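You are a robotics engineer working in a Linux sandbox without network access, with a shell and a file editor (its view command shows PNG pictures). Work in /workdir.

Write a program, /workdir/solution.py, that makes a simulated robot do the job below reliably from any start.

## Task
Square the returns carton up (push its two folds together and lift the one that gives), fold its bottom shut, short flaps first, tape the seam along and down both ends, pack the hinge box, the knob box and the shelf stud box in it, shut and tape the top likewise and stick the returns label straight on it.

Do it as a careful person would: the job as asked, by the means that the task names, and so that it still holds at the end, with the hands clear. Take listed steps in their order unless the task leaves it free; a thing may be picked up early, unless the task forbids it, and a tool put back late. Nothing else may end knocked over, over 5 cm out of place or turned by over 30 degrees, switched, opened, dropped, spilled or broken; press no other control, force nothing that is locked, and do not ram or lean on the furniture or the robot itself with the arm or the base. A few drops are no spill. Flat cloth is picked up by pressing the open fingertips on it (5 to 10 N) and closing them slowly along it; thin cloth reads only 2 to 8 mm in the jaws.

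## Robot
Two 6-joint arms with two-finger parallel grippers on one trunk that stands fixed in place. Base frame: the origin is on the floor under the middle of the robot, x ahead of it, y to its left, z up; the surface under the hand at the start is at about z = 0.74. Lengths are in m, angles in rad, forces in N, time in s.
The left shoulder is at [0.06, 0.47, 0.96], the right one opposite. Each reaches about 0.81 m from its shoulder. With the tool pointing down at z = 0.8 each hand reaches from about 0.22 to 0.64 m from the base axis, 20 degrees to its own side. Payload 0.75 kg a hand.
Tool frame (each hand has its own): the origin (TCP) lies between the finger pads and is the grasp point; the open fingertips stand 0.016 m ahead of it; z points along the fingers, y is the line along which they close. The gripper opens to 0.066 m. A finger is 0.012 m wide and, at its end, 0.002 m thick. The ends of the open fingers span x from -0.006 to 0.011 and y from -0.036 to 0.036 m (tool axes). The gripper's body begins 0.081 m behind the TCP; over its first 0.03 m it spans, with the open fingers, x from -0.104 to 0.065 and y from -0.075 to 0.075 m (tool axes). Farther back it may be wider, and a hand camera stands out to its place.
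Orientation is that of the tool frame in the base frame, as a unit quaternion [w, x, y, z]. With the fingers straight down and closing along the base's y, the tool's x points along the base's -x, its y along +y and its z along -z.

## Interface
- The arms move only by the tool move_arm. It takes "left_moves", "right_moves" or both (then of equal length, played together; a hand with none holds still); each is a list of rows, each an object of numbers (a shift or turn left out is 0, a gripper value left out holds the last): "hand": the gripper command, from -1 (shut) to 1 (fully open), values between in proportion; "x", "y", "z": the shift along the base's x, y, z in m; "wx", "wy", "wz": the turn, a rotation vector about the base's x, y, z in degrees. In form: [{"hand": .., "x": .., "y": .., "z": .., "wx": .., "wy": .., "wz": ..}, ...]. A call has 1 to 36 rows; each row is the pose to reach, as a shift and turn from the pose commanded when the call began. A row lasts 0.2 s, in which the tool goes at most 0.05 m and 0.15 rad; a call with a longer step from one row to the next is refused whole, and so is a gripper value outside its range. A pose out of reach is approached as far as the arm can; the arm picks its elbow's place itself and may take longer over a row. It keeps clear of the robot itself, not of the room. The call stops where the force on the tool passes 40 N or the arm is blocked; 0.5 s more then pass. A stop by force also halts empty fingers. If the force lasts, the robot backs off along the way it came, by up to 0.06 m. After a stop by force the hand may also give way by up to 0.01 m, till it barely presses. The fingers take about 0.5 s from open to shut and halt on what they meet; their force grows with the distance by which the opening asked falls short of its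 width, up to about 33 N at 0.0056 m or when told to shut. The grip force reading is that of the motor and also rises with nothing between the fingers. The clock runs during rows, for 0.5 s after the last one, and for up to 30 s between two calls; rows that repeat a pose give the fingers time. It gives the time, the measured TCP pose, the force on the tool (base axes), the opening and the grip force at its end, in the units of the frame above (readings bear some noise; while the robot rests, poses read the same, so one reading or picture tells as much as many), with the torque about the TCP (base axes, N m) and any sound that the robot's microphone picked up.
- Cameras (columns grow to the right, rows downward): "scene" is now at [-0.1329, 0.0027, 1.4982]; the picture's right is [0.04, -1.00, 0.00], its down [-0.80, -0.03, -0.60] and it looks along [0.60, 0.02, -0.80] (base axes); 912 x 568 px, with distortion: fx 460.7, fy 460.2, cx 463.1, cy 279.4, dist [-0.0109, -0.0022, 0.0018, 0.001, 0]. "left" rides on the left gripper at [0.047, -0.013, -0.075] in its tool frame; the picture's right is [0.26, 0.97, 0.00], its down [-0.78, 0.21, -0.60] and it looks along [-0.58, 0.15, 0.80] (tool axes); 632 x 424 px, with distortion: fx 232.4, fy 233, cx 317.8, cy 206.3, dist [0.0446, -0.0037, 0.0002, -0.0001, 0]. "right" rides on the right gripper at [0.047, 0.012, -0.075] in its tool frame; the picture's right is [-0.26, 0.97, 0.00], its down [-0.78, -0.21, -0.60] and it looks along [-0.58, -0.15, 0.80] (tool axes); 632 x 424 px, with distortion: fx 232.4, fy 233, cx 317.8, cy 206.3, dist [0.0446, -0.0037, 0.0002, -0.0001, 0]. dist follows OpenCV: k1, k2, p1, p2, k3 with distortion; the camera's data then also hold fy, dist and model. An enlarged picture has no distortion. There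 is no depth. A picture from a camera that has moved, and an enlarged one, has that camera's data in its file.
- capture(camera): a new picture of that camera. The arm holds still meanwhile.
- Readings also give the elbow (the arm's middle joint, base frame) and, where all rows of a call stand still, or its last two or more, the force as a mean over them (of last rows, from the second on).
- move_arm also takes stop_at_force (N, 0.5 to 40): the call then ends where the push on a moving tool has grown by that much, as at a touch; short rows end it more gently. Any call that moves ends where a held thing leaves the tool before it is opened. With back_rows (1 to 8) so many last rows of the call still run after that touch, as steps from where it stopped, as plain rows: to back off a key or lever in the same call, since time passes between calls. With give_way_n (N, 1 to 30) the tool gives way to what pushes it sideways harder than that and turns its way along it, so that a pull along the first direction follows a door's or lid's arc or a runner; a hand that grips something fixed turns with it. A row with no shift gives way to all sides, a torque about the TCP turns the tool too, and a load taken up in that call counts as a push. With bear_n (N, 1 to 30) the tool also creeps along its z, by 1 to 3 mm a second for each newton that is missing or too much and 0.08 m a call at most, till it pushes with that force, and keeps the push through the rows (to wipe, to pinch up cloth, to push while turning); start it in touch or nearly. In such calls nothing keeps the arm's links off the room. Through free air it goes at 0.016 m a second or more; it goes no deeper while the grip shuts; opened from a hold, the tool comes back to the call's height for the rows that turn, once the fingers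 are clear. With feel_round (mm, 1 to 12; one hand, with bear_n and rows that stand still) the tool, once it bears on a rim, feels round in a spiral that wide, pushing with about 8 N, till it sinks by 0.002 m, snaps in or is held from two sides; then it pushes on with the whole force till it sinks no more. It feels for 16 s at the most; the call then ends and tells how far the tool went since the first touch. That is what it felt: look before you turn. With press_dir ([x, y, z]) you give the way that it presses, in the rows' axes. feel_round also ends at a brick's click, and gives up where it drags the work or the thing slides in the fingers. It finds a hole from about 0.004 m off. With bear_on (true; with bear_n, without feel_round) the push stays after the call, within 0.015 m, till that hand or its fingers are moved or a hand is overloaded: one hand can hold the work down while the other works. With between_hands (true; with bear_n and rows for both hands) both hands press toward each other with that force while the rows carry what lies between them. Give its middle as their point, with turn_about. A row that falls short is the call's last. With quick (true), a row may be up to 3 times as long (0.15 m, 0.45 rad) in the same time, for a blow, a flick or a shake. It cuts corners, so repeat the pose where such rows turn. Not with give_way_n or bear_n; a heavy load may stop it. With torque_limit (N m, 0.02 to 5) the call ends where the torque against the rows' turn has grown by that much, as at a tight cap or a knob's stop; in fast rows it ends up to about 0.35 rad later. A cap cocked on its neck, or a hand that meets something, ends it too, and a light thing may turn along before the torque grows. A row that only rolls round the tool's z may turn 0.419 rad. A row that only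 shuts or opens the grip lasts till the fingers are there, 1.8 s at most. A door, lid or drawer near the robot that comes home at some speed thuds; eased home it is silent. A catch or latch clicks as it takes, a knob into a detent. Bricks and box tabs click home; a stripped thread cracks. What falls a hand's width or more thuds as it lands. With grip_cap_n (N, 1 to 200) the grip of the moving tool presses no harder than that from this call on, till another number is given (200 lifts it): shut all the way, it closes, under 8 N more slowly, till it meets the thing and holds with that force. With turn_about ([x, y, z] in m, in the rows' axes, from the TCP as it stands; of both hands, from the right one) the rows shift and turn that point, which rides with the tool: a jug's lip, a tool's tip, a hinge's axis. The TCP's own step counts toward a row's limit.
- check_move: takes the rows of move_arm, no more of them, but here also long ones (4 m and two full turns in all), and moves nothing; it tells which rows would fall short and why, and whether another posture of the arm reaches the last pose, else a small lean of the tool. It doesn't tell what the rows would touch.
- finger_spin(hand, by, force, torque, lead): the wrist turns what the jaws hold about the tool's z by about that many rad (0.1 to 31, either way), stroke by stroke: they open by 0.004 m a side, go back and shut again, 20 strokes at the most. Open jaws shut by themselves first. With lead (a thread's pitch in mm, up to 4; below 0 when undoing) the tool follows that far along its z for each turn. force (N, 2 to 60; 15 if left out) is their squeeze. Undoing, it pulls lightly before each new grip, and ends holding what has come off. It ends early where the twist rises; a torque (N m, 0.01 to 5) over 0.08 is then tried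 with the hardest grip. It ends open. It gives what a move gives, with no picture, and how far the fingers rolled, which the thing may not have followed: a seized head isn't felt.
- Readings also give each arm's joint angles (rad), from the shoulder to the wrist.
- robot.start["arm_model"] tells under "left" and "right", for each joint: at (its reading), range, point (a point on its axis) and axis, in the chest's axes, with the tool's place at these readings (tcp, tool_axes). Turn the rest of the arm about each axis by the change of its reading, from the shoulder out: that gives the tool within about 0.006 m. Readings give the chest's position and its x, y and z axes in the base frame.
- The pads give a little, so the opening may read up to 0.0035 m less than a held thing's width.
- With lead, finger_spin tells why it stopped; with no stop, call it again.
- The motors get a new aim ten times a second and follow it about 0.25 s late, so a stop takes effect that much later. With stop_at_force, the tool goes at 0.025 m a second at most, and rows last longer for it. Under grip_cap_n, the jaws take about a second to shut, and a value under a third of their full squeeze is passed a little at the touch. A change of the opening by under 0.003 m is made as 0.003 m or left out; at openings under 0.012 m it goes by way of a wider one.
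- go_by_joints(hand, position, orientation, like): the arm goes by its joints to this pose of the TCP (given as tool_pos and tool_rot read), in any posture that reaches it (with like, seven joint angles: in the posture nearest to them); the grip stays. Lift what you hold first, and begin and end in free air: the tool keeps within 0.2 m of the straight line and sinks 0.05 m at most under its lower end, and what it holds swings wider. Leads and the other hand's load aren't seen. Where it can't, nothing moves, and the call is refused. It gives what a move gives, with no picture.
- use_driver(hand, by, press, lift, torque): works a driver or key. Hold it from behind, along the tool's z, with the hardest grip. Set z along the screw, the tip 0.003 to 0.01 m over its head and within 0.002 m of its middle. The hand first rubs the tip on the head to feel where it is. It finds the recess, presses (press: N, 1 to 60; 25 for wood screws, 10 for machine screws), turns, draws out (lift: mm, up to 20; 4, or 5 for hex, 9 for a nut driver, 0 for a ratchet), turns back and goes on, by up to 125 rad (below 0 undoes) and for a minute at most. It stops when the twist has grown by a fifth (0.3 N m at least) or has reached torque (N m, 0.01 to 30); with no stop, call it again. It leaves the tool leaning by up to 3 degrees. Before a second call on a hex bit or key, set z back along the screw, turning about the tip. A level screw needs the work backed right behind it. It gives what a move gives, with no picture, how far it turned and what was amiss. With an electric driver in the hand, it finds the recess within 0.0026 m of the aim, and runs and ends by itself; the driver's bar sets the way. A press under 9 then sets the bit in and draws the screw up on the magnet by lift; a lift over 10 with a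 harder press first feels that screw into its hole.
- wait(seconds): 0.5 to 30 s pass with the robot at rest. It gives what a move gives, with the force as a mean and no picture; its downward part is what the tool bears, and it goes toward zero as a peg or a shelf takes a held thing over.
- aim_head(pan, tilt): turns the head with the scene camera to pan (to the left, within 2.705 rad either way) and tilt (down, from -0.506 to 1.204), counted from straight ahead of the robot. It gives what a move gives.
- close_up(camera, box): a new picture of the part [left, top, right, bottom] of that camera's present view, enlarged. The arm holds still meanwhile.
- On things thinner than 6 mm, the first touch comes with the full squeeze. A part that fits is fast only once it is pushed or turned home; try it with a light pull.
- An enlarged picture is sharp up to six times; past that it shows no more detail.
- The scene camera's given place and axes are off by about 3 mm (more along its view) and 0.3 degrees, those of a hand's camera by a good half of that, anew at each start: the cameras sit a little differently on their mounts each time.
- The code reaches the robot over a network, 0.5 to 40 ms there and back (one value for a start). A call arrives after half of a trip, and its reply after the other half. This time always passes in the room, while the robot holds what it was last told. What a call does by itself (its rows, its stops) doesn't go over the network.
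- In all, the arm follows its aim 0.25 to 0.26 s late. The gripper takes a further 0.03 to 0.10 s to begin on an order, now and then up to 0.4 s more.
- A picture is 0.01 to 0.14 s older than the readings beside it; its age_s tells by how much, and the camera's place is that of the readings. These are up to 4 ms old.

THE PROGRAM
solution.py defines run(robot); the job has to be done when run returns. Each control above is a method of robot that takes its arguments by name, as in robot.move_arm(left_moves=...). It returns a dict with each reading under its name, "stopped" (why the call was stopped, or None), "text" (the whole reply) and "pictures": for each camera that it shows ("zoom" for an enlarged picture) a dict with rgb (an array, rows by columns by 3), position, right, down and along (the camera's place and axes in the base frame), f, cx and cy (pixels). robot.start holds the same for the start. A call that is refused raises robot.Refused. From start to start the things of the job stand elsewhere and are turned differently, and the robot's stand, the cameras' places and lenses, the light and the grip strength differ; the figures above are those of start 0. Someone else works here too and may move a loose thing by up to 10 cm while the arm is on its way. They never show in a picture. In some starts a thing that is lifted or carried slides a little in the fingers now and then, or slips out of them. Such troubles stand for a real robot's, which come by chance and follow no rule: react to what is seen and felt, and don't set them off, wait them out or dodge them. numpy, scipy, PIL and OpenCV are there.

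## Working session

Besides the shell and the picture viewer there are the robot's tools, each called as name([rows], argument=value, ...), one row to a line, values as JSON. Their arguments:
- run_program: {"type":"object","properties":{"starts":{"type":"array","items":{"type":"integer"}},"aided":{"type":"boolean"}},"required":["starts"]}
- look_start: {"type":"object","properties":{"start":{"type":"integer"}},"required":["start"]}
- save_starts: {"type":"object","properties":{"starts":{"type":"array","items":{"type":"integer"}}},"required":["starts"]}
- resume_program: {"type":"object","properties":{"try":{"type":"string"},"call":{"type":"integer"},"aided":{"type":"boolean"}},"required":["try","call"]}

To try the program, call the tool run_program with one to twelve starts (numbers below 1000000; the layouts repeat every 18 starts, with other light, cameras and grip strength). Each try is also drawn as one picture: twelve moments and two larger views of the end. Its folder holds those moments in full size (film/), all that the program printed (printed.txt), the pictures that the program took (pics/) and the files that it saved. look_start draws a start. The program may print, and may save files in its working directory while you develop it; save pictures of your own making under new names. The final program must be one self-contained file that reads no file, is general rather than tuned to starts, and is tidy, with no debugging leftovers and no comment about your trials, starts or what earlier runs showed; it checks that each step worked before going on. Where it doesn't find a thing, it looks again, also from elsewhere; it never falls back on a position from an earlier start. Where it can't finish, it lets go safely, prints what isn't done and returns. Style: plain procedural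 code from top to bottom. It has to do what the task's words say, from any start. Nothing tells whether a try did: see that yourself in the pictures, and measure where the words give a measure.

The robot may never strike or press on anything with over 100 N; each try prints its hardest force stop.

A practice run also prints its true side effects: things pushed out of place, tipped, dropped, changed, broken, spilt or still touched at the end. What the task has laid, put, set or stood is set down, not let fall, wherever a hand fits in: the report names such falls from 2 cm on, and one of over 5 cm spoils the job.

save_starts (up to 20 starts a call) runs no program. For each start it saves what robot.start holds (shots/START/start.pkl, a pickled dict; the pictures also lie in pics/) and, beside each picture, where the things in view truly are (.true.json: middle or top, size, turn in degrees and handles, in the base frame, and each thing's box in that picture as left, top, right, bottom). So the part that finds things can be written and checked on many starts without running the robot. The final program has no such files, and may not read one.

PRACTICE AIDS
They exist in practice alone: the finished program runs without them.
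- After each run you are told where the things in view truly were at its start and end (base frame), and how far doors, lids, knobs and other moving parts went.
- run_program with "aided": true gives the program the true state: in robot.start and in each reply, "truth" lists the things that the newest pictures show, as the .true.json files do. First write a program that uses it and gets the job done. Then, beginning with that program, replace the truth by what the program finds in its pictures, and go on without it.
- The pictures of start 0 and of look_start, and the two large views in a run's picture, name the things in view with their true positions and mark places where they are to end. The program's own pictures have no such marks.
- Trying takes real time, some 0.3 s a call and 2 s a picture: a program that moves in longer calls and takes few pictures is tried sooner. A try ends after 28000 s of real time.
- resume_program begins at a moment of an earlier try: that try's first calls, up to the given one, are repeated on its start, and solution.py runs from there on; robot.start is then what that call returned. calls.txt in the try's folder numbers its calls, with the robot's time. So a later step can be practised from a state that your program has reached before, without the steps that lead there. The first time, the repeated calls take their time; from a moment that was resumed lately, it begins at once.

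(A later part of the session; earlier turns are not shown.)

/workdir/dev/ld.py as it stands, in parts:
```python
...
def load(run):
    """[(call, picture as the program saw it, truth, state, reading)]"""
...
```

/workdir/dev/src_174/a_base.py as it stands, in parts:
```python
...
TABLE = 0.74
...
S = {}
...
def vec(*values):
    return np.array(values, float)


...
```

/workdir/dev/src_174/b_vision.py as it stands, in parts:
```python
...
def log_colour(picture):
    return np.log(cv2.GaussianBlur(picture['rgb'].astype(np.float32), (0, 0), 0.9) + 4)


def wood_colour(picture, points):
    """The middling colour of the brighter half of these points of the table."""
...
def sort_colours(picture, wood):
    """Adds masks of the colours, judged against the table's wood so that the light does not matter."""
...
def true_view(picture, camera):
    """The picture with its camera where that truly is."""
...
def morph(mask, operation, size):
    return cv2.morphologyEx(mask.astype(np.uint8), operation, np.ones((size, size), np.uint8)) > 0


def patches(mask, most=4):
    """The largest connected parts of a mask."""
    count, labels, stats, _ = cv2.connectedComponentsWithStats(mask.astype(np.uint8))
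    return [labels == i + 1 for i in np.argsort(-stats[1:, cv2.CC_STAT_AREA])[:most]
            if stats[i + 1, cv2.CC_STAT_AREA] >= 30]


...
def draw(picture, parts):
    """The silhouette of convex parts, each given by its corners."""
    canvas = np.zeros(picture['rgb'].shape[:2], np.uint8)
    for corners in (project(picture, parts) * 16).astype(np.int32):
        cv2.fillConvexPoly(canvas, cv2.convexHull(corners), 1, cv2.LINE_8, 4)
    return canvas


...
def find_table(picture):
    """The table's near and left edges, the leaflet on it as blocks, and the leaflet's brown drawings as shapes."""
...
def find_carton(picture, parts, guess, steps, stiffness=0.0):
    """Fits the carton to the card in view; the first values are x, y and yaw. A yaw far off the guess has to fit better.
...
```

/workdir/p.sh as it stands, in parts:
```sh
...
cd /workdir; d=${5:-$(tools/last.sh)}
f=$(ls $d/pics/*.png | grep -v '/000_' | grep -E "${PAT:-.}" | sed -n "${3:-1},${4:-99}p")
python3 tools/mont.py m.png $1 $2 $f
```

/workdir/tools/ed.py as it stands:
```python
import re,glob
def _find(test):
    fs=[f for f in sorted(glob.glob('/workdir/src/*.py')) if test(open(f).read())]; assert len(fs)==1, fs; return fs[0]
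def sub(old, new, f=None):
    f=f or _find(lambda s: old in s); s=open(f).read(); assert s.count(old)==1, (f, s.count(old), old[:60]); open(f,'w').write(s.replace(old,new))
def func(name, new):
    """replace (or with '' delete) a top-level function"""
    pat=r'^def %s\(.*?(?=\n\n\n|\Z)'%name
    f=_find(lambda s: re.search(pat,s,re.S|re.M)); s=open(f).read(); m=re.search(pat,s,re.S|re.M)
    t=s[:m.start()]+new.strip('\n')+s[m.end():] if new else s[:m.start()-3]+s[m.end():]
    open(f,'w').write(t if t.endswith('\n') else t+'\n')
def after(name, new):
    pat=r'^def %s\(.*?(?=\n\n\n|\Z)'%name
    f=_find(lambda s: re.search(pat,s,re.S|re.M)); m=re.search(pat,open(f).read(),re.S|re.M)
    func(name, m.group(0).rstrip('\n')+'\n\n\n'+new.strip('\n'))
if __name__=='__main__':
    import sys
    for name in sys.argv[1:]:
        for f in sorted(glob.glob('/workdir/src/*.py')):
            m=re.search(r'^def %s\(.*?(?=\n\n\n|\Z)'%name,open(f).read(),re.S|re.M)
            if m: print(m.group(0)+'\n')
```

View /workdir/runs/174_start133/film.png

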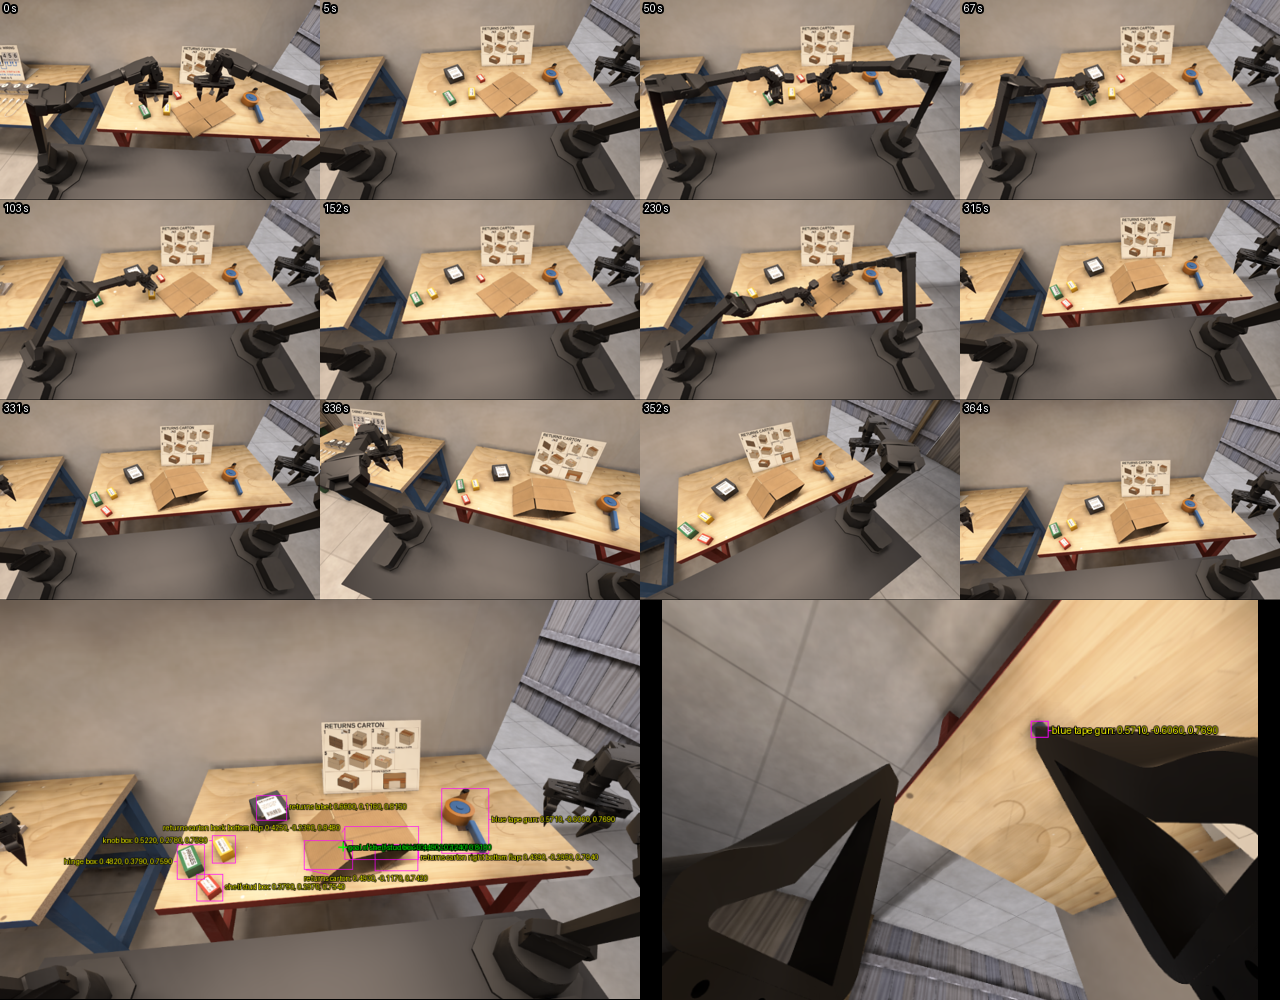

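```bash
cd /workdir && python3 tools/ed.py find_carton see_carton see stand_up see_tube tube_panels look look_close true_view card_mask 2>/dev/null; grep -n "^def " src/b_vision.py | cut -c1-100; ls runs/174_start133/pics | grep png | tr '\n' ' '; sed -n 20,40p dev/ld.py
```

```text
def find_carton(picture, parts, guess, steps, stiffness=0.0):
    """Fits the carton to the card in view; the first values are x, y and yaw. A yaw far off the guess has to fit better.

    Shaded wood may be as red as glaring card, so shades between the two tell nothing; nor does tape.
    """
    red = picture['redness']
    card = picture['card'] & (red > 0.08) & ~morph(red > 0.215, cv2.MORPH_DILATE, 3) & (draw(picture, S['drawings']) == 0)
    near = morph(draw(picture, parts(*guess)), cv2.MORPH_DILATE, 9)
    card = [mask for i, mask in enumerate(patches(morph(card, cv2.MORPH_OPEN, 3), 6)) if i == 0 or near[mask].mean() > 0.7]
    if not card:
        return vec(*guess), 0
    card = np.any(card, axis=0)
    shift = on_level(picture, middle_of(card), 0.83) - on_level(picture, middle_of(near), 0.83) if near.any() else 0 * X
    layers = [(card, ~((picture['wood'] | picture['card']) & (red < 0.048) | picture['white'] & ~hull(card)), parts)]
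    turned = lambda yaws: [(guess[0] + shift[0] * k, guess[1] + shift[1] * k, guess[2] + yaw, *guess[3:])
                           for yaw in yaws for k in (0.5, 1)]
    found = fit(picture, layers, [guess] + turned((0, -15, 15)), steps, stiffness)
    if found[1] < 0.94:
        other = fit(picture, layers, turned((-30, 30, -45, 45, -60, 60, -75, 75, 90)), steps, stiffness)
        return other if other[1] > found[1] + 0.02 else found
    return found


def see_carton(parts, z, rest=(), steps=(), stiffness=0.0):
    """Finds the carton by a model of it; gives the model's values after x, y and yaw."""
    O, yaw = S['carton']

    def finder(picture):
        values, match = find_carton(picture, parts, (O[0], O[1], yaw, *rest), (0.01, 0.01, 4, *steps), stiffness)
        return match > 0.82 and list(values)

    x, y, yaw, *rest = finder(look_close(at_height(O, z + 0.03), 0.46)) or search('the carton', finder)
    note_carton(vec(x, y, z), yaw, parts(0, 0, 0, *rest))
    return rest

def see(what, finder, place):
    """Finds a thing in an enlarged view of where it was, else by a search."""
    if what in S:
        found = finder(look_close(place(S[what]), 0.3))
        if found and np.linalg.norm(place(found) - place(S[what])) < 0.06:
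            S[what] = found
            return found
    found = search('the ' + what, finder)
    S[what] = finder(look_close(place(found), 0.3)) or found
    return S[what]

def stand_up():
    """Lifts the lying tube by its upper bottom flap and stands it on its top flaps."""
    stand_clear(['left'])
    skew = see_lying(0.03)
    F, yaw = S['carton']
    O = choose(to_stand, [-90], F, obstacles('carton'))[0] + BOTTOM
    hinge = upper_hinge(F, yaw, skew) + (heading(yaw + 90) - Z) * 0.003 * (1 + S['misses']['flap'])
    pinch = on_flap(hinge, yaw, 45, 0.8)
    over_edge = hinge - heading(yaw + 90) * 0.058 + Z * 0.004, pinch[1], 0.8
    approach(right=shifted(over_edge, -0.048 * pinch[1][:, 2] - heading(yaw + 90) * 0.01))
    move(right=over_edge, speed=0.08)
    move(right=[on_flap(hinge, yaw, 20, -1)[:1] + (pinch[1], -1)] + [gripping(pinch, -1)] * 4, speed=0.04, grip_cap_n=20)
    way = standing_up(O, skew)
    half = (pinch[0] + way[0][0]) / 2 + Z * 0.01, part_turn(pinch[1], way[0][1], 0.5), -1
    require(move(right=[half] + way, speed=0.08), 'the tube has slipped or caught')
    grip(['right'], 0.3)
    move(right=raised('right', aim('right'), 0.05))
    S['blocks']['carton'].append(block(O, -90, 0.33, 0.13, BOTTOM_UP + 0.13))
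    stand_clear(['right'])
    picture, steps = look_close(O, 0.46), (0.01, 0.01, 4, 8)
    if (find_carton(picture, lying_tube, (F[0], F[1], yaw, skew), steps)[1] + 0.03
            > find_carton(picture, lambda *values: standing_panels(BOTTOM_UP, *values, 0, 0, 0, 0), (O[0], O[1], -90, skew), steps)[1]):
        S['misses']['flap'] += 1
        raise RuntimeError('the tube is still lying')
    S['carton'], S['skew'] = (O, -90), skew

def see_tube(skew):
    """Finds the carton on its feet with all flaps open; gives the angle between its walls and its short flaps' bends."""
    skew, *flaps = see_carton(lambda *values: standing_panels(BOTTOM_UP, *values), BOTTOM_UP, (skew, 0, 0, 0, 0),
                              (8, 10, 10, 10, 10), vec(0, 0, 0, 0, 1, 1, 1, 1) * 0.001)
    return skew, flaps[2:]

def look(camera='scene'):
    """A picture with its colours sorted. A camera's first one has to show the table, to learn the wood's colour."""
    S[camera + ' view'] = picture = true_view(call('capture', camera=camera)['pictures'][camera], camera)
    if camera + ' wood' not in S:
        middle, half = (vec(0.47, -0.11, 0), (0.13, 0.49)) if camera == 'scene' else (measured(camera)[0], (0.15, 0.15))
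        grid = np.stack(np.meshgrid(*[np.arange(-h, h, 0.005) for h in half], 0), -1)[:, :, 0]
        S[camera + ' wood'] = wood_colour(picture, at_height(middle, TABLE) + grid)
    return sort_colours(picture, S[camera + ' wood'])

def look_close(point, size):
    """An enlarged view from the head of a region that is about size high."""
    view = S['scene view']
    height, width = view['rgb'].shape[:2]
    half = min(view['f'] * size / 2 / ((point - view['position']) @ view['along']), height / 2 - 1)
    half = vec(half * width / height, half)
    centre = np.clip(project(view, point), half, vec(width, height) - half)
    reply = call('close_up', camera='scene', box=np.r_[centre - half, centre + half].astype(int).tolist())
    picture = true_view(reply['pictures']['zoom'], 'scene')
    picture.update(rgb=cv2.resize(picture['rgb'], None, fx=0.5, fy=0.5, interpolation=cv2.INTER_AREA),
                   f=picture['f'] / 2, cx=picture['cx'] / 2 - 0.25, cy=picture['cy'] / 2 - 0.25)
    return sort_colours(picture, S['scene wood'])

def true_view(picture, camera):
    """The picture with its camera where that truly is."""
    position, R = vec(*picture['position']), view_axes(picture)
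    if camera == 'scene':
        return shifted_view(picture, position + R @ S['eye offsets'][:3], R @ Rotation.from_rotvec(S['eye offsets'][3:]).as_matrix())
    (read, as_if, _), (at, has, _) = as_read(camera), measured(camera)
    return shifted_view(picture, at + has @ as_if.T @ (position - read), has @ as_if.T @ R)

32:def cuboid(centre, R, size):
36:def drum(centre, radius, length):
40:def gun_parts():
46:def panels(middle, u, e, t, flaps, far_flaps):
64:def lying_panels(x, y, yaw, skew):
71:def standing_panels(z, x, y, yaw, skew, *flaps):
77:def project(picture, points):
88:def on_level(picture, pixel, z):
95:def sample(picture, layer, points):
100:def log_colour(picture):
104:def wood_colour(picture, points):
113:def sort_colours(picture, wood):
127:def view_axes(picture):
131:def shifted_view(picture, position, R):
135:def true_view(picture, camera):
144:def look(camera='scene'):
154:def look_close(point, size):
168:def morph(mask, operation, size):
172:def patches(mask, most=4):
179:def hull(mask):
184:def middle_of(mask):
188:def find_fingertip(picture, pose, side):
205:def draw(picture, parts):
213:def fit(picture, layers, guesses, steps, stiffness=0.0):
242:def on_table(point):
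246:def find_cuboid(picture, candidates, hidden, size, z, least=0.7):
258:def box_masks(picture, name):
264:def find_box(picture, name):
269:def box_inside(picture, name, O, yaw):
276:def label_masks(picture):
283:def find_label(picture, least=0.7):
288:def paper_near(picture, spot, size):
294:def find_held_label(picture, pose, top):
312:def find_laid_label(picture, spot):
318:def lying_gun(x, y, yaw, face):
324:def find_gun(picture):
355:def tape_in_view(eye):
364:def find_hanging_gun(picture, middle, R, ignored):
387:def find_tape(picture, O, yaw):
400:def find_table(picture):
428:def find_carton(picture, parts, guess, steps, stiffness=0.0):
000_left.png 000_right.png 000_scene.png 003_scene.png 004_scene.png 005_zoom.png 006_scene.png 007_zoom.png 008_scene.png 009_zoom.png 010_scene.png 011_zoom.png 012_scene.png 013_zoom.png 014_scene.png 015_zoom.png 016_scene.png 017_zoom.png 019_zoom.png 020_zoom.png 023_zoom.png 024_zoom.png 026_zoom.png 027_zoom.png 030_zoom.png 031_zoom.png 033_zoom.png 034_zoom.png 036_zoom.png 037_zoom.png 040_zoom.png 041_zoom.png 044_zoom.png 045_zoom.png 049_zoom.png 052_zoom.png 053_zoom.png 055_scene.png 056_zoom.png 057_zoom.png 058_zoom.png 059_zoom.png 060_zoom.png 061_scene.png 062_zoom.png 063_scene.png 064_zoom.png 065_scene.png 066_zoom.png 067_zoom.png 068_zoom.png 069_zoom.png 073_left.png 076_left.png 103_zoom.png 104_zoom.png 126_zoom.png 127_zoom.png 131_left.png 134_left.png 163_zoom.png 164_zoom.png 167_right.png 170_right.png 195_zoom.png 196_zoom.png 200_left.png 203_left.png 225_zoom.png 226_scene.png 227_zoom.png 228_zoom.png 231_zoom.png 253_zoom.png 258_zoom.png 306_zoom.png 308_zoom.png 309_scene.png 312_scene.png 314_scene.png 316_scene.png 318_scene.png 326_zoom.png 328_scene.png 331_scene.png 333_scene.png 335_scene.png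 337_scene.png 345_zoom.png 347_scene.png 350_scene.png 352_scene.png 354_scene.png 356_scene.png     w=s.get(cam+' wood')
    if w is None: w=wood_colour(p,at_height(measured(cam)[0],TABLE)+np.stack(np.meshgrid(*[np.arange(-.15,.15,0.005)]*2,0),-1)[:,:,0])
    return sort_colours(p,w)
def pic(run,n): 
    it=[i for i in load(run) if i[0]==n][0]; return ready(it),it[2]

def state(run,n):
    S.update(pickle.loads(pickle.load(open(sorted(glob.glob('/workdir/runs/'+run+'*'))[0]+'/states.pkl','rb'))[n]))
```

```bash
cd /workdir && python3 tools/ed.py sort_colours wood_colour log_colour fit see_lying lying_tube lying_panels survey search see_standing; cat runs/174_start133/pics/308_zoom.json; cat > dev/ul.py <<'P'
exec(open('/workdir/dev/ld.py').read())
import json
def upic(run,n):
    f=glob.glob('/workdir/runs/%s/pics/%03d_*.png'%(run,n))[0]; p=json.load(open(f[:-4]+'.json'))
    p['rgb']=cv2.imread(f)[...,::-1].copy()
    S.setdefault('eye offsets',np.zeros(6))
    p=true_view(p,'scene')
    if 'zoom' in f: p.update(rgb=cv2.resize(p['rgb'],None,fx=.5,fy=.5,interpolation=cv2.INTER_AREA),f=p['f']/2,cx=p['cx']/2-.25,cy=p['cy']/2-.25)
    if 'scene wood' not in S:
        grid = np.stack(np.meshgrid(*[np.arange(-h, h, 0.005) for h in (0.13,0.49)], 0), -1)[:, :, 0]
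        S['scene wood']=wood_colour(p,vec(0.47,-0.11,TABLE)+grid)
    return sort_colours(p,S['scene wood'])
P
```

```text
def sort_colours(picture, wood):
    """Adds masks of the colours, judged against the table's wood so that the light does not matter."""
    r, g, b = np.moveaxis(log_colour(picture) - wood, -1, 0)
    red, yellow = r - g, g - b
    picture.update(
        green=(red < -0.3) & (yellow > -0.2), yellow=(yellow > 0.35) & (yellow - 2.6 * red > 0.1),
        red=(red > 0.36) & (yellow < 0.3), blue=(red < -0.3) & (yellow < -0.42),
        orange=(red > 0.17) & (yellow > 0.27) & (yellow - 2.6 * red < 0.1),
        card=(red > 0.05) & (red < 0.42) & (yellow > -0.03), wood=(np.abs(red) <= 0.05) & (np.abs(yellow) < 0.11),
        white=(yellow < -0.11) & (red > -0.3) & (g > -0.25), dark=(yellow < -0.1) & (red > -0.3) & (g < -0.55),
        redness=red + 0.04 * np.clip(g + 0.5, 0, 0.3))
    return picture

def wood_colour(picture, points):
    """The middling colour of the brighter half of these points of the table."""
    seen = sample(picture, log_colour(picture), points).reshape(-1, 3)
    seen = seen[(seen[:, 0] > seen[:, 2]) & (seen.min(1) > 2)]
    if len(seen) < 50:
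        raise RuntimeError('the table is not in view')
    return np.median(seen[seen.mean(1) >= np.median(seen.mean(1))], axis=0)

def log_colour(picture):
    return np.log(cv2.GaussianBlur(picture['rgb'].astype(np.float32), (0, 0), 0.9) + 4)

def fit(picture, layers, guesses, steps, stiffness=0.0):
    """Fits shapes to masks. A layer is (mask, pixels that tell nothing, parts as a function of the values).

    Gives the best values and how well shapes and masks then overlap, from 0 to 1. A value that strays by its
    step from the first guess costs its stiffness, as a share of the masks' area.
    """
    weights = [np.where(mask, 1, np.where(hidden, 0, -1)).astype(np.float32) for mask, hidden, _ in layers]
    area = max(sum(mask.sum() for mask, _, _ in layers), 1)
    steps, first = vec(*steps), vec(*guesses[0])

    def cost(values):
        cover = 0
        for weight, (_, _, parts) in zip(weights, layers):
            canvas = draw(picture, parts(*values))
            x, y, w, h = cv2.boundingRect(canvas)
            cover += np.sum(weight[y:y + h, x:x + w] * canvas[y:y + h, x:x + w])
        return np.sum(stiffness * ((values - first) / steps) ** 2) - cover / area

    values = min((vec(*guess) for guess in guesses), key=cost)
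    for scale in (1, -0.5, 0.25):
        simplex = np.vstack([values, values + np.diag(steps * scale)])
        values = minimize(cost, values, method='Nelder-Mead',
                          options=dict(initial_simplex=simplex, maxfev=40 * len(values), fatol=2e-4, xatol=1e3)).x
    drawn = [draw(picture, parts(*values)) > 0 for _, _, parts in layers]
    both = sum((shape & mask).sum() for shape, (mask, _, _) in zip(drawn, layers))
    either = sum((np.where(hidden, False, shape) | mask).sum() for shape, (mask, hidden, _) in zip(drawn, layers))
    return values, both / max(either, 1)

def see_lying(stiffness):
    """Finds the lying tube; gives the angle at which its walls stand."""
    return see_carton(lying_tube, TABLE, (45,), (10,), vec(0, 0, 0, stiffness))[0]

def lying_tube(x, y, yaw, skew):
    """The carton on its front wall, whose walls have risen from where it lay flat around (x, y)."""
    return lying_panels(*(vec(x, y, 0) + heading(yaw) * 0.075 * (cos(skew) - 1))[:2], yaw, skew)

def lying_panels(x, y, yaw, skew):
    """The carton on its front wall, with (x, y) under its middle."""
    u = heading(yaw)
    e = u * cos(skew) + Z * sin(skew)
    return panels(vec(x, y, TABLE + 0.004 + 0.075 * e[2]), u, e, heading(yaw + 90), [0] * 4, [0] * 4)

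def survey():
    stand_clear()
    S['near edge'], S['left edge'], S['blocks']['leaflet'], S['drawings'] = search('the table', find_table)
    see_label()
    see_gun()
    for name in BOXES:
        see_box(name)
    card = search('the carton', lambda picture: patches(morph(picture['card'], cv2.MORPH_OPEN, 3), 1))[0]
    S['carton'] = on_level(S['scene view'], middle_of(card), TABLE), -90
    see_flat()
    see_flat()

def search(what, finder):
    """Looks for a thing from the head; if need be with the empty hands out of the way and from other angles."""
    found = finder(face(-0.1))
    if found:
        return found
    stand_clear([hand for hand in HANDS if not S['busy'][hand]])
    for gaze in ((-0.1, 0.95), (-0.5, 0.9), (0.3, 0.9), (-0.1, 0.7)):
        found = finder(face(*gaze))
        if found:
            face(-0.1)
            return found
    raise RuntimeError('I cannot find ' + what)

def see_standing():
    """Finds the squared carton, whose upper flaps stand about as noted (long ones, short ones)."""
    z, (long, short) = S['carton'][0][2], S['flaps']
    if min(long, short) >= 90:
        see_carton(lambda x, y, yaw: standing_panels(z, x, y, yaw, 90, 90, 90, 90, 90), z)
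    else:
        see_carton(lambda x, y, yaw, *flaps: standing_panels(z, x, y, yaw, 90, *flaps), z, (long, long, short, short),
                   (10, 10, 10, 10), vec(0, 0, 0, 1, 1, 1, 1) * 0.001)
    return S['carton']

{"position": [-0.1319, -0.0074, 1.5], "right": [-0.0976, -0.9952, 0.0], "down": [-0.78, 0.0765, -0.621], "along": [0.6181, -0.0606, -0.7838], "f": 1198.3, "cx": 308.3, "cy": 364.1, "age_s": 0.026}
```

```bash
cd /workdir && cat > /tmp/t1.py <<'P'
exec(open('dev/ul.py').read())
run='174_start133'
for n in (3,):
    p=upic(run,n)
print(np.exp(S['scene wood']))
p=upic(run,4); S['blocks']={}
S['near edge'], S['left edge'], S['blocks']['leaflet'], S['drawings']=find_table(p)
ims=[]
for n,parts,g,st in ((253,lying_tube,(0.46,-0.19,-80,2),(0.01,0.01,4,1)),(308,lying_tube,(0.5,-0.19,-80,45),(0.01,0.01,4,10))):
    p=upic(run,n); v,m=find_carton(p,parts,g,st,vec(0,0,0,0.03)); print(n,v,m)
    a=p['rgb'][...,::-1].copy(); c,_=cv2.findContours((draw(p,parts(*v))>0).astype(np.uint8),0,1); cv2.drawContours(a,c,-1,(255,0,0),1)
    red=p['redness']; b=np.zeros_like(a); b[p['card']&(red>0.08)]=(0,255,0); b[(p['wood']|p['card'])&(red<0.048)]=(255,0,0); b[p['white']]=255
    ims.append(np.hstack([a,b,cv2.applyColorMap(np.clip((red+0.05)*1000,0,255).astype(np.uint8),cv2.COLORMAP_JET)]))
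cv2.imwrite('m.png',np.vstack([cv2.resize(i,(1400,290)) for i in ims]))
P
python3 /tmp/t1.py
```

```text
[248.587 227.815 179.07 ]
253 [  0.508  -0.218 -79.204   2.06 ] 0.8212140262643196
308 [  0.512  -0.192 -79.583  48.552] 0.7757287048391661
```

View /workdir/m.png

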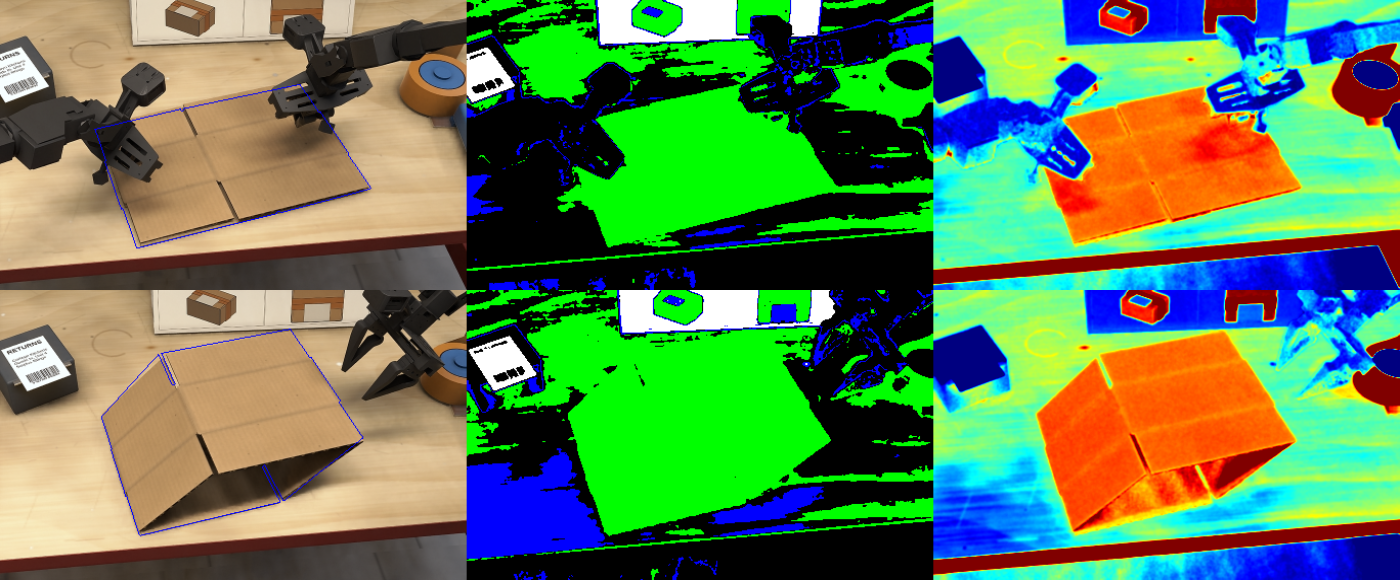

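```bash
cd /workdir && cat > /tmp/t2.py <<'P'
exec(open('dev/ul.py').read())
for d in sorted(glob.glob('runs/16[5]_*')+glob.glob('runs/17[04]_*')):
    run=d[5:]; S.clear(); S['blocks']={}
    fs=sorted(glob.glob(d+'/pics/*.png'),key=lambda f:int(f.split('/')[-1].split('_')[0]))
    ns=[(int(f.split('/')[-1].split('_')[0]),f.split('_')[-1][:-4]) for f in fs]
    first=[n for n,k in ns if k=='scene' and n>0][0]
    p=upic(run,first); w=S['scene wood']
    z=[n for n,k in ns if k=='zoom' and n<19][-1]
    out=[]
    for q in (p,upic(run,z)):
        red=q['redness']; L=log_colour(q)
        card=patches(morph(q['card']&(red>0.11),cv2.MORPH_OPEN,3),1)[0]
        ring=morph(card,cv2.MORPH_DILATE,41)&~morph(card,cv2.MORPH_DILATE,9)&(np.abs(L[...,1]-L[...,2]-w[1]+w[2])<0.13)
        out.append('card %.3f %.3f wood %.3f %.3f %.3f R%3.0f'%(*np.percentile(red[card],(10,50)),*np.percentile(red[ring],(10,50,90)),np.exp(np.median(L[ring][:,0]))))
    print(run[9:],np.round(np.exp(w)),' | '.join(out))
P
python3 /tmp/t2.py
```

```text
Traceback (most recent call last):
  File "/tmp/t2.py", line 12, in <module>
    card=patches(morph(q['card']&(red>0.11),cv2.MORPH_OPEN,3),1)[0]
         ~~~~~~~~~~~~~~~~~~~~~~~~~~~~~~~~~~~~~~~~~~~~~~~~~~~~~~~^^^
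IndexError: list index out of range
```

View /workdir/runs/174_start138/film.png

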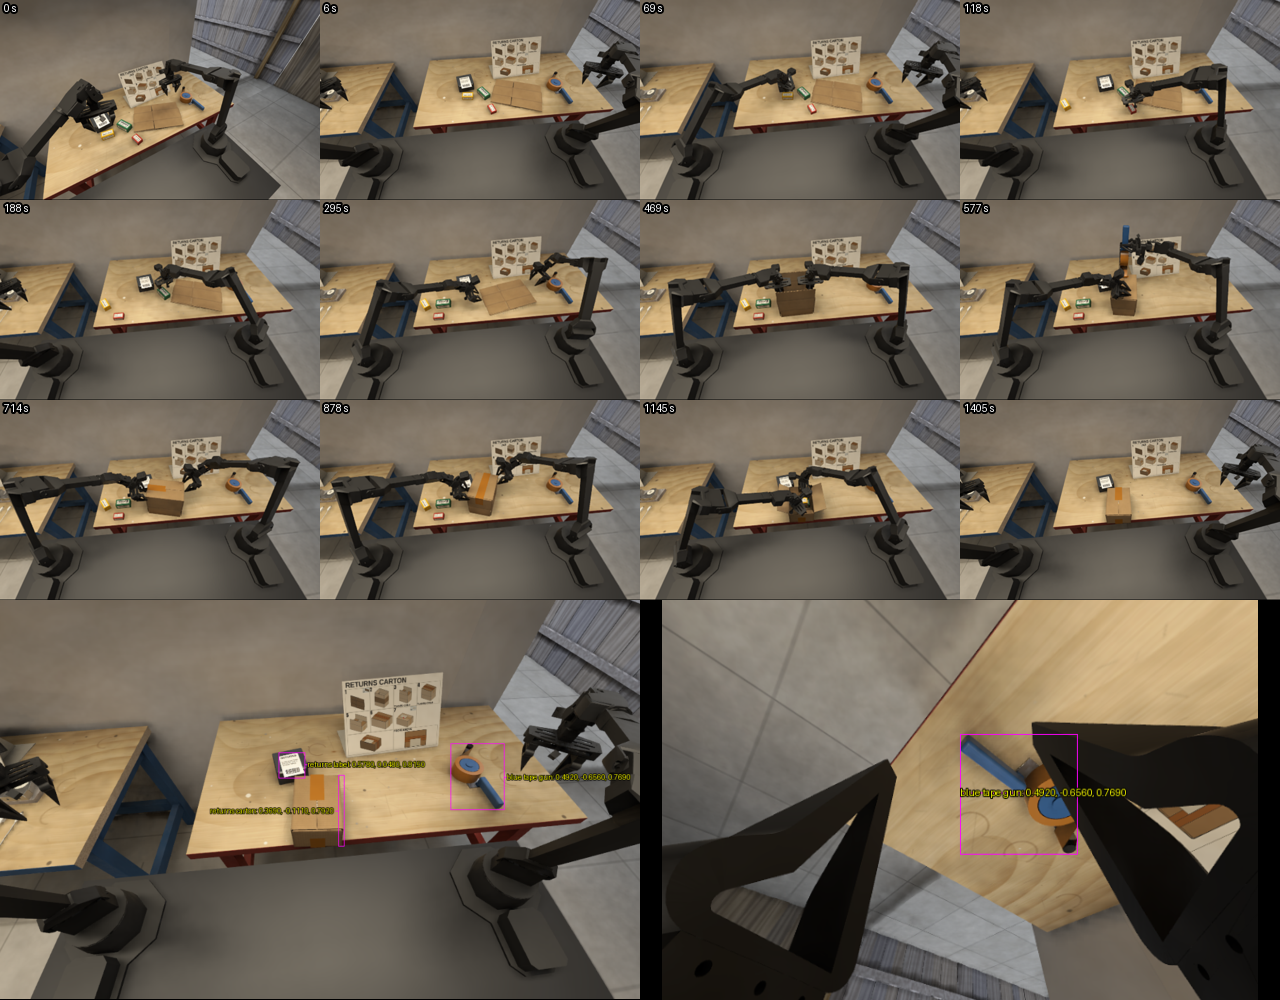

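```bash
cd /workdir && sed -i 's/card=patches(morph(q\[.card.\]&(red>0.11)/card=patches(morph(q["card"]\&(red>0.085)/; s/z=\[n for n,k in ns if k==.zoom. and n<19\]\[-1\]/z=[n for n,k in ns if k=="zoom" and n<24 and json.load(open(glob.glob(d+"\/pics\/%03d_*.json"%n)[0]))["f"]<1400][-1]/' /tmp/t2.py && python3 /tmp/t2.py; ls runs/174_start138 runs/174_start138/film; awk 'NR>=1040' runs/174_start138/calls.txt | awk '{printf "%s:%s:%s ", $1,$2,substr($4,1,2)}'
```

```text
108 [212. 169. 117.] card 0.092 0.101 wood 0.005 0.015 0.073 R210 | card 0.103 0.111 wood 0.006 0.017 0.125 R187
109 [168. 137. 102.] card 0.092 0.103 wood -0.014 0.001 0.031 R173 | card 0.093 0.101 wood -0.009 0.011 0.039 R154
110 [181. 152. 111.] card 0.096 0.106 wood 0.004 0.017 0.037 R187 | card 0.102 0.111 wood 0.004 0.018 0.039 R171
111 [164. 138. 106.] card 0.100 0.108 wood -0.004 0.012 0.035 R168 | card 0.103 0.111 wood 0.001 0.022 0.044 R151
112 [206. 182. 142.] card 0.091 0.099 wood 0.004 0.017 0.374 R200 | card 0.101 0.109 wood 0.005 0.017 0.056 R178
113 [227. 201. 159.] card 0.094 0.100 wood -0.028 0.007 0.043 R228 | card 0.093 0.099 wood -0.021 0.015 0.042 R217
114 [183. 152. 112.] card 0.106 0.115 wood 0.009 0.019 0.035 R186 | card 0.108 0.117 wood 0.011 0.023 0.043 R175
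115 [244. 197. 145.] card 0.092 0.100 wood 0.008 0.019 0.051 R227 | card 0.104 0.112 wood 0.010 0.021 0.048 R197
116 [192. 151. 107.] card 0.104 0.111 wood 0.004 0.012 0.040 R192 | card 0.106 0.115 wood 0.009 0.022 0.047 R170
117 [212. 179. 134.] card 0.088 0.094 wood -0.008 0.016 0.029 R208 | card 0.091 0.098 wood 0.006 0.017 0.028 R194
runs/174_start138:
calls.txt
film
film.png
pics
printed.txt
solution.py

runs/174_start138/film:
00_0s.png
01_6s.png
02_69s.png
03_118s.png
04_188s.png
05_295s.png
06_469s.png
07_577s.png
08_714s.png
09_878s.png
10_1145s.png
11_1405s.png
1040:1198.7:cl 1041:1200.8:mo 1042:1201.7:mo 1043:1202.4:mo 1044:1203.2:mo 1045:1203.9:mo 1046:1204.7:mo 1047:1205.6:mo 1048:1206.3:mo 1049:1207.1:mo 1050:1207.8:mo 1051:1208.5:mo 1052:1209.3:mo 1053:1210.2:mo 1054:1210.2:cl 1055:1213.1:mo 1056:1213.8:mo 1057:1214.7:mo 1058:1216.5:mo 1059:1217.2:mo 1060:1218.5:mo 1061:1220.7:mo 1062:1220.7:cl 1063:1220.9:cl 1064:1222.6:mo 1065:1226.7:mo 1066:1226.8:cl 1067:1228.8:mo 1068:1229.5:mo 1069:1229.5:ca 1070:1230.6:mo 1071:1231.3:mo 1072:1232.1:mo 1073:1232.8:mo 1074:1233.5:mo 1075:1234.3:mo 1076:1236.0:mo 1077:1242.4:mo 1078:1242.4:cl 1079:1246.8:mo 1080:1247.6:mo 1081:1247.6:cl 1082:1248.6:mo 1083:1249.4:mo 1084:1250.1:mo 1085:1250.8:mo 1086:1251.6:mo 1087:1252.3:mo 1088:1253.1:mo 1089:1253.8:mo 1090:1254.5:mo 1091:1255.3:mo 1092:1255.3:cl 1093:1256.3:mo 1094:1257.2:mo 1095:1258.2:mo 1096:1258.9:mo 1097:1259.9:mo 1098:1260.8:mo 1099:1261.7:mo 1100:1262.7:mo 1101:1263.6:mo 1102:1264.6:mo 1103:1265.5:mo 1104:1266.4:mo 1105:1267.4:mo 1106:1268.7:mo 1107:1270.0:mo 1108:1270.1:cl 1109:1270.2:cl 1110:1271.5:mo 1111:1272.3:mo 1112:1273.0:mo 1113:1273.0:cl 1114:1274.0:mo 1115:1274.8:mo 1116:1275.5:mo 1117:1276.3:mo 1118:1277.0:mo 1119:1277.7:mo 1120:1278.5:mo 1121:1279.2:mo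 1122:1280.0:mo 1123:1280.7:mo 1124:1280.7:cl 1125:1282.5:mo 1126:1283.5:mo 1127:1288.3:mo 1128:1289.0:mo 1129:1289.8:mo 1130:1290.9:mo 1131:1291.6:mo 1132:1292.4:mo 1133:1293.1:mo 1134:1293.8:mo 1135:1294.6:mo 1136:1295.3:mo 1137:1296.1:mo 1138:1296.8:mo 1139:1297.5:mo 1140:1298.3:mo 1141:1299.0:mo 1142:1299.8:mo 1143:1299.8:cl 1144:1299.9:cl 1145:1300.7:mo 1146:1301.4:mo 1147:1302.2:mo 1148:1302.9:mo 1149:1303.6:mo 1150:1304.4:mo 1151:1305.1:mo 1152:1305.8:mo 1153:1306.6:mo 1154:1307.3:mo 1155:1308.1:mo 1156:1308.8:mo 1157:1309.5:mo 1158:1310.3:mo 1159:1311.0:mo 1160:1311.8:mo 1161:1312.6:mo 1162:1313.3:mo 1163:1314.7:mo 1164:1315.5:mo 1165:1317.0:mo 1166:1317.8:mo 1167:1318.5:mo 1168:1319.7:mo 1169:1321.2:mo 1170:1325.1:mo 1171:1325.9:mo 1172:1332.3:mo 1173:1334.1:mo 1174:1335.0:mo 1175:1336.9:mo 1176:1337.0:cl 1177:1339.1:wa 1178:1340.6:mo 1179:1341.7:mo 1180:1346.1:mo 1181:1347.0:mo 1182:1347.1:cl 1183:1347.2:cl 1184:1347.2:cl 1185:1352.5:mo 1186:1354.5:wa 1187:1356.2:mo 1188:1357.8:mo 1189:1358.9:mo 1190:1360.7:mo 1191:1361.5:go 1192:1362.2:go 1193:1366.8:mo 1194:1371.9:mo 1195:1373.9:wa 1196:1375.6:mo 1197:1377.2:mo 1198:1378.3:mo 1199:1380.1:mo 1200:1380.9:go 1201:1381.6:go 1202:1386.2:mo 1203:1391.1:mo 1204:1393.2:wa 1205:1394.7:mo 1206:1396.2:mo 1207:1397.4:mo 1208:1399.3:mo 1209:1400.0:go 1210:1400.8:go 1211:1405.3:mo Traceback (most recent call last):
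  File "/tmp/t2.py", line 8, in <module>
    z=[n for n,k in ns if k=="zoom" and n<24 and json.load(open(glob.glob(d+"/pics/%03d_*.json"%n)[0]))["f"]<1400][-1]
      ~~~~~~~~~~~~~~~~~~~~~~~~~~~~~~~~~~~~~~~~~~~~~~~~~~~~~~~~~~~~~~~~~~~~~~~~~~~~~~~~~~~~~~~~~~~~~~~~~~~~~~~~~~~~^^^^
IndexError: list index out of range
```

```bash
cd /workdir && cat src/i_tape.py
```

```text
def roller_point():
    p, R, _ = measured('right')
    return p + R @ roller_in_hand()


def twist():
    """The torque that the roller's load puts on the grip: above zero on the lid, below zero on the far wall."""
    return S['reading']['right_ft_torque'] @ heading(S['carton'][1] + 90)


def sight_gun(touching=False):
    """Measures from the head how far aside the gun hangs in the hand; with the roller on the lid, also where it is."""
    p, R, _ = measured('right')
    offset, in_hand = gun_in_hand()
    (O, yaw), picture = S['carton'], look_close(p + R @ offset, 0.36)
    n, found = heading(yaw + 90), find_hanging_gun(picture, p + R @ offset, R @ in_hand, lid_in_view(picture, 0.235, 0.16))
    require(found, 'the tape gun is not in the hand')
    seen, hangs = found
    level = lid(O)[2] + 0.012 if touching else roller_point()[2]
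    shift = on_level(picture, project(picture, seen), level) - roller_point()
    roller = roller_point() + n * (shift @ n) + Z * shift[2]
    S['gun in hand'] = R.T @ (roller - hangs @ ROLLER - p), R.T @ hangs
    S['load']['right'] = gun_load()


def land_roller():
    """Presses the roller on the far half of the seam, and learns from that where it really is."""
    travel(right=taping(*S['carton'], 0.07, 0.055))
    sight_gun()
    carry_gun(taping(*S['carton'], 0.07, 0.035), speed=0.1)
    settle(['right'])
    for _ in range(30):
        if twist() > ROLLING_TWIST - 0.07 or force('right')[2] > 12:
            return sight_gun(touching=True)
        carry_gun(aim('right', -Z * np.clip(0.02 * (ROLLING_TWIST - twist()), 0.003, 0.006)), speed=0.05)
    raise RuntimeError('the roller has not met the lid')


def tape_top(first, last, aside):
    """Rolls along the seam out to first and back to last, with an even push. False if it has run off the far end."""
    O, yaw = S['carton']
    u, n = heading(yaw), heading(yaw + 90)
    land_roller()
    landed = lag('right')
    for along, way in ((first, 1), (last, -1)):
        for _ in range(16):
            at, given = roller_point() - lid(O), lag('right') - landed
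            on_lid = at[2] > -0.004 and (at @ u < 0.1 or twist() > 0.28)
            if not on_lid or (along - at @ u) * way < 0.004 or abs(given @ u) > 0.025:
                break
            lacking = min(0.015 * (ROLLING_TWIST - twist()), 0.012 + given[2], 0.004)
            step = u * np.clip(along - at @ u, -0.012, 0.012) + n * 0.6 * (aside - at @ n) - Z * lacking
            carry_gun(aim('right', step), speed=0.05)
    carry_gun(aim('right', Z * 0.075 - (lag('right') - landed) * FLAT), speed=0.1)
    return on_lid


def press_wall(unloaded, load, down):
    """Presses the roller on the far wall until the twist has grown by load or the grip gives, and rolls it down.

    The arm gives most across its own length, so the push is aimed that way lest the roller drift aside.
    Fingers that are pried apart let the gun swing to the left, so the aim moves right as they open.
    """
    O, yaw = S['carton']
    u, n, soft = heading(yaw), heading(yaw + 90), heading(bearing(roller_point() - shoulder('right')) + 90)
    push = -(soft * (soft @ u) + 0.2 * u) / ((soft @ u) ** 2 + 0.2)
    sinking, gripped = False, opening('right')
    for _ in range(40):
        borne, pried = unloaded - twist(), opening('right') - gripped
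        miss = lid(O) - Z * 0.006 - n * (0.003 + 2 * pried) - roller_point()
        if pried > (0.0028 if sinking else 0.0015) or miss @ u > -0.07:
            load = min(load, borne)
        sinking = sinking or borne > load - 0.05
        if sinking and miss[2] > down:
            break
        step = push * np.clip(0.02 * (load - borne), -0.002, 0.005) if sinking or borne > 0.17 else -u * 0.005
        carry_gun(aim('right', step + n * 0.4 * (miss @ n) + Z * (-0.005 if sinking else 0.5 * miss[2])), speed=0.05)


def tape_wall():
    """Backs the carton with the left hand and tapes its far wall.

    The gun leans so that its weight adds to the push, which a weak grip alone could not bear. It may swing
    aside in the fingers as it meets the wall, so it is sighted again after a first light push.
    """
    O, yaw = S['carton']
    land_roller()
    carry_gun([taping(O, yaw, *spot) for spot in ((0.07, 0.045), (0.146, 0.04, WALL_TILT))], speed=0.1)
    if S['busy']['left']:
        nudge(['left'], Z * 0.05)
        S['busy']['left'] = None
    travel(left=backing(O, yaw, 0.02))
    move(backing(O, yaw, -0.002), taping(O, yaw, 0.146, -0.006, WALL_TILT), speed=0.08)
    settle(['right'])
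    clear, unloaded = aim('right'), twist()
    press_wall(unloaded, 0.55, -1)
    follow_carton()
    sight_gun()
    n = heading(S['carton'][1] + 90)
    aside = (lid(S['carton'][0]) - roller_point()) @ n
    if abs(aside) > 0.006:
        carry_gun([clear, shifted(clear, n * aside)], speed=0.08)
    press_wall(unloaded, WALL_TWIST, 0.038)
    S['trim']['right'] = Z * GUN_SAG, S['trim']['right'][1]
    for above in (-0.04, 0.05):
        carry_gun(taping(O, yaw, 0.15, above, WALL_TILT), speed=0.1)
        settle(['right'])
    require(roller_point()[2] > lid(O)[2] + 0.015, 'the roller has caught on the carton')
    carry_gun(taping(O, yaw, 0.08, 0.08, 95), speed=0.1)
    move(left=[backing(O, yaw, 0.015), shifted(backing(O, yaw, 0.015), Z * 0.06)], speed=0.1)


def tape_gaps():
    """Looks at the seam: the places along its top that lack tape, and whether the near wall has its tape."""
    O, yaw = S['carton']
    return find_tape(look_close(lid(O) - heading(yaw) * 0.025, 0.29), O, yaw)


def tape_half(gaps, wall):
    """Tapes gaps in the far half of the seam, while the left hand holds the carton, and if asked the far wall."""
    if S['busy']['left']:
        nudge(['left'], -Z * max(0.018 + lag('left')[2], 0), speed=0.05)
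    elif gaps:
        hold_carton()
    take_gun()
    follow_carton()
    for beyond, aside in ((0.007, 0.004), (0.013, 0.01), (0.019, 0.001)):
        if gaps:
            first, last = max(gaps) + beyond, min(gaps) - beyond / 2
            if not tape_top(first, last, aside) and last < 0.086:
                tape_top(min(first, 0.086), last, aside)
            O, yaw = S['carton']
            carry_gun(shifted(taping(O, yaw, 0.1, 0.07), -heading(yaw + 90) * 0.08))
            follow_carton()
            gaps[:] = [along for along in tape_gaps()[0] if along > 0]
    require(len(gaps) < 3, 'the tape does not take')
    if wall:
        tape_wall()
    put_gun_back()


def hold_carton():
    approach(left=holding_seam(*see_standing(), 0.025))
    require(press(['left'], 0.018), 'the left hand has missed the carton')
    S['busy']['left'] = 'seam'


def tape_seam():
    """Tapes the far half, turns the carton end for end and goes on so, until both ends have been seen taped."""
    far_wall, far_gaps = False, list(SEAM_SPOTS[5:])
    for _ in range(11):
        if far_gaps or not far_wall:
            persist(tape_half, far_gaps, not far_wall, hands=['right'])
            let_go(['left'])
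        stand_clear()
        see_standing()
        gaps, near_wall = tape_gaps()
        if far_wall and near_wall and not gaps:
            return
        arrange(to_tape(S['carton'][0][2]), SEAM_YAWS, 180)
        far_wall, far_gaps = near_wall, [-along for along in gaps if along < 0]
    raise RuntimeError('the tape has gaps')
```

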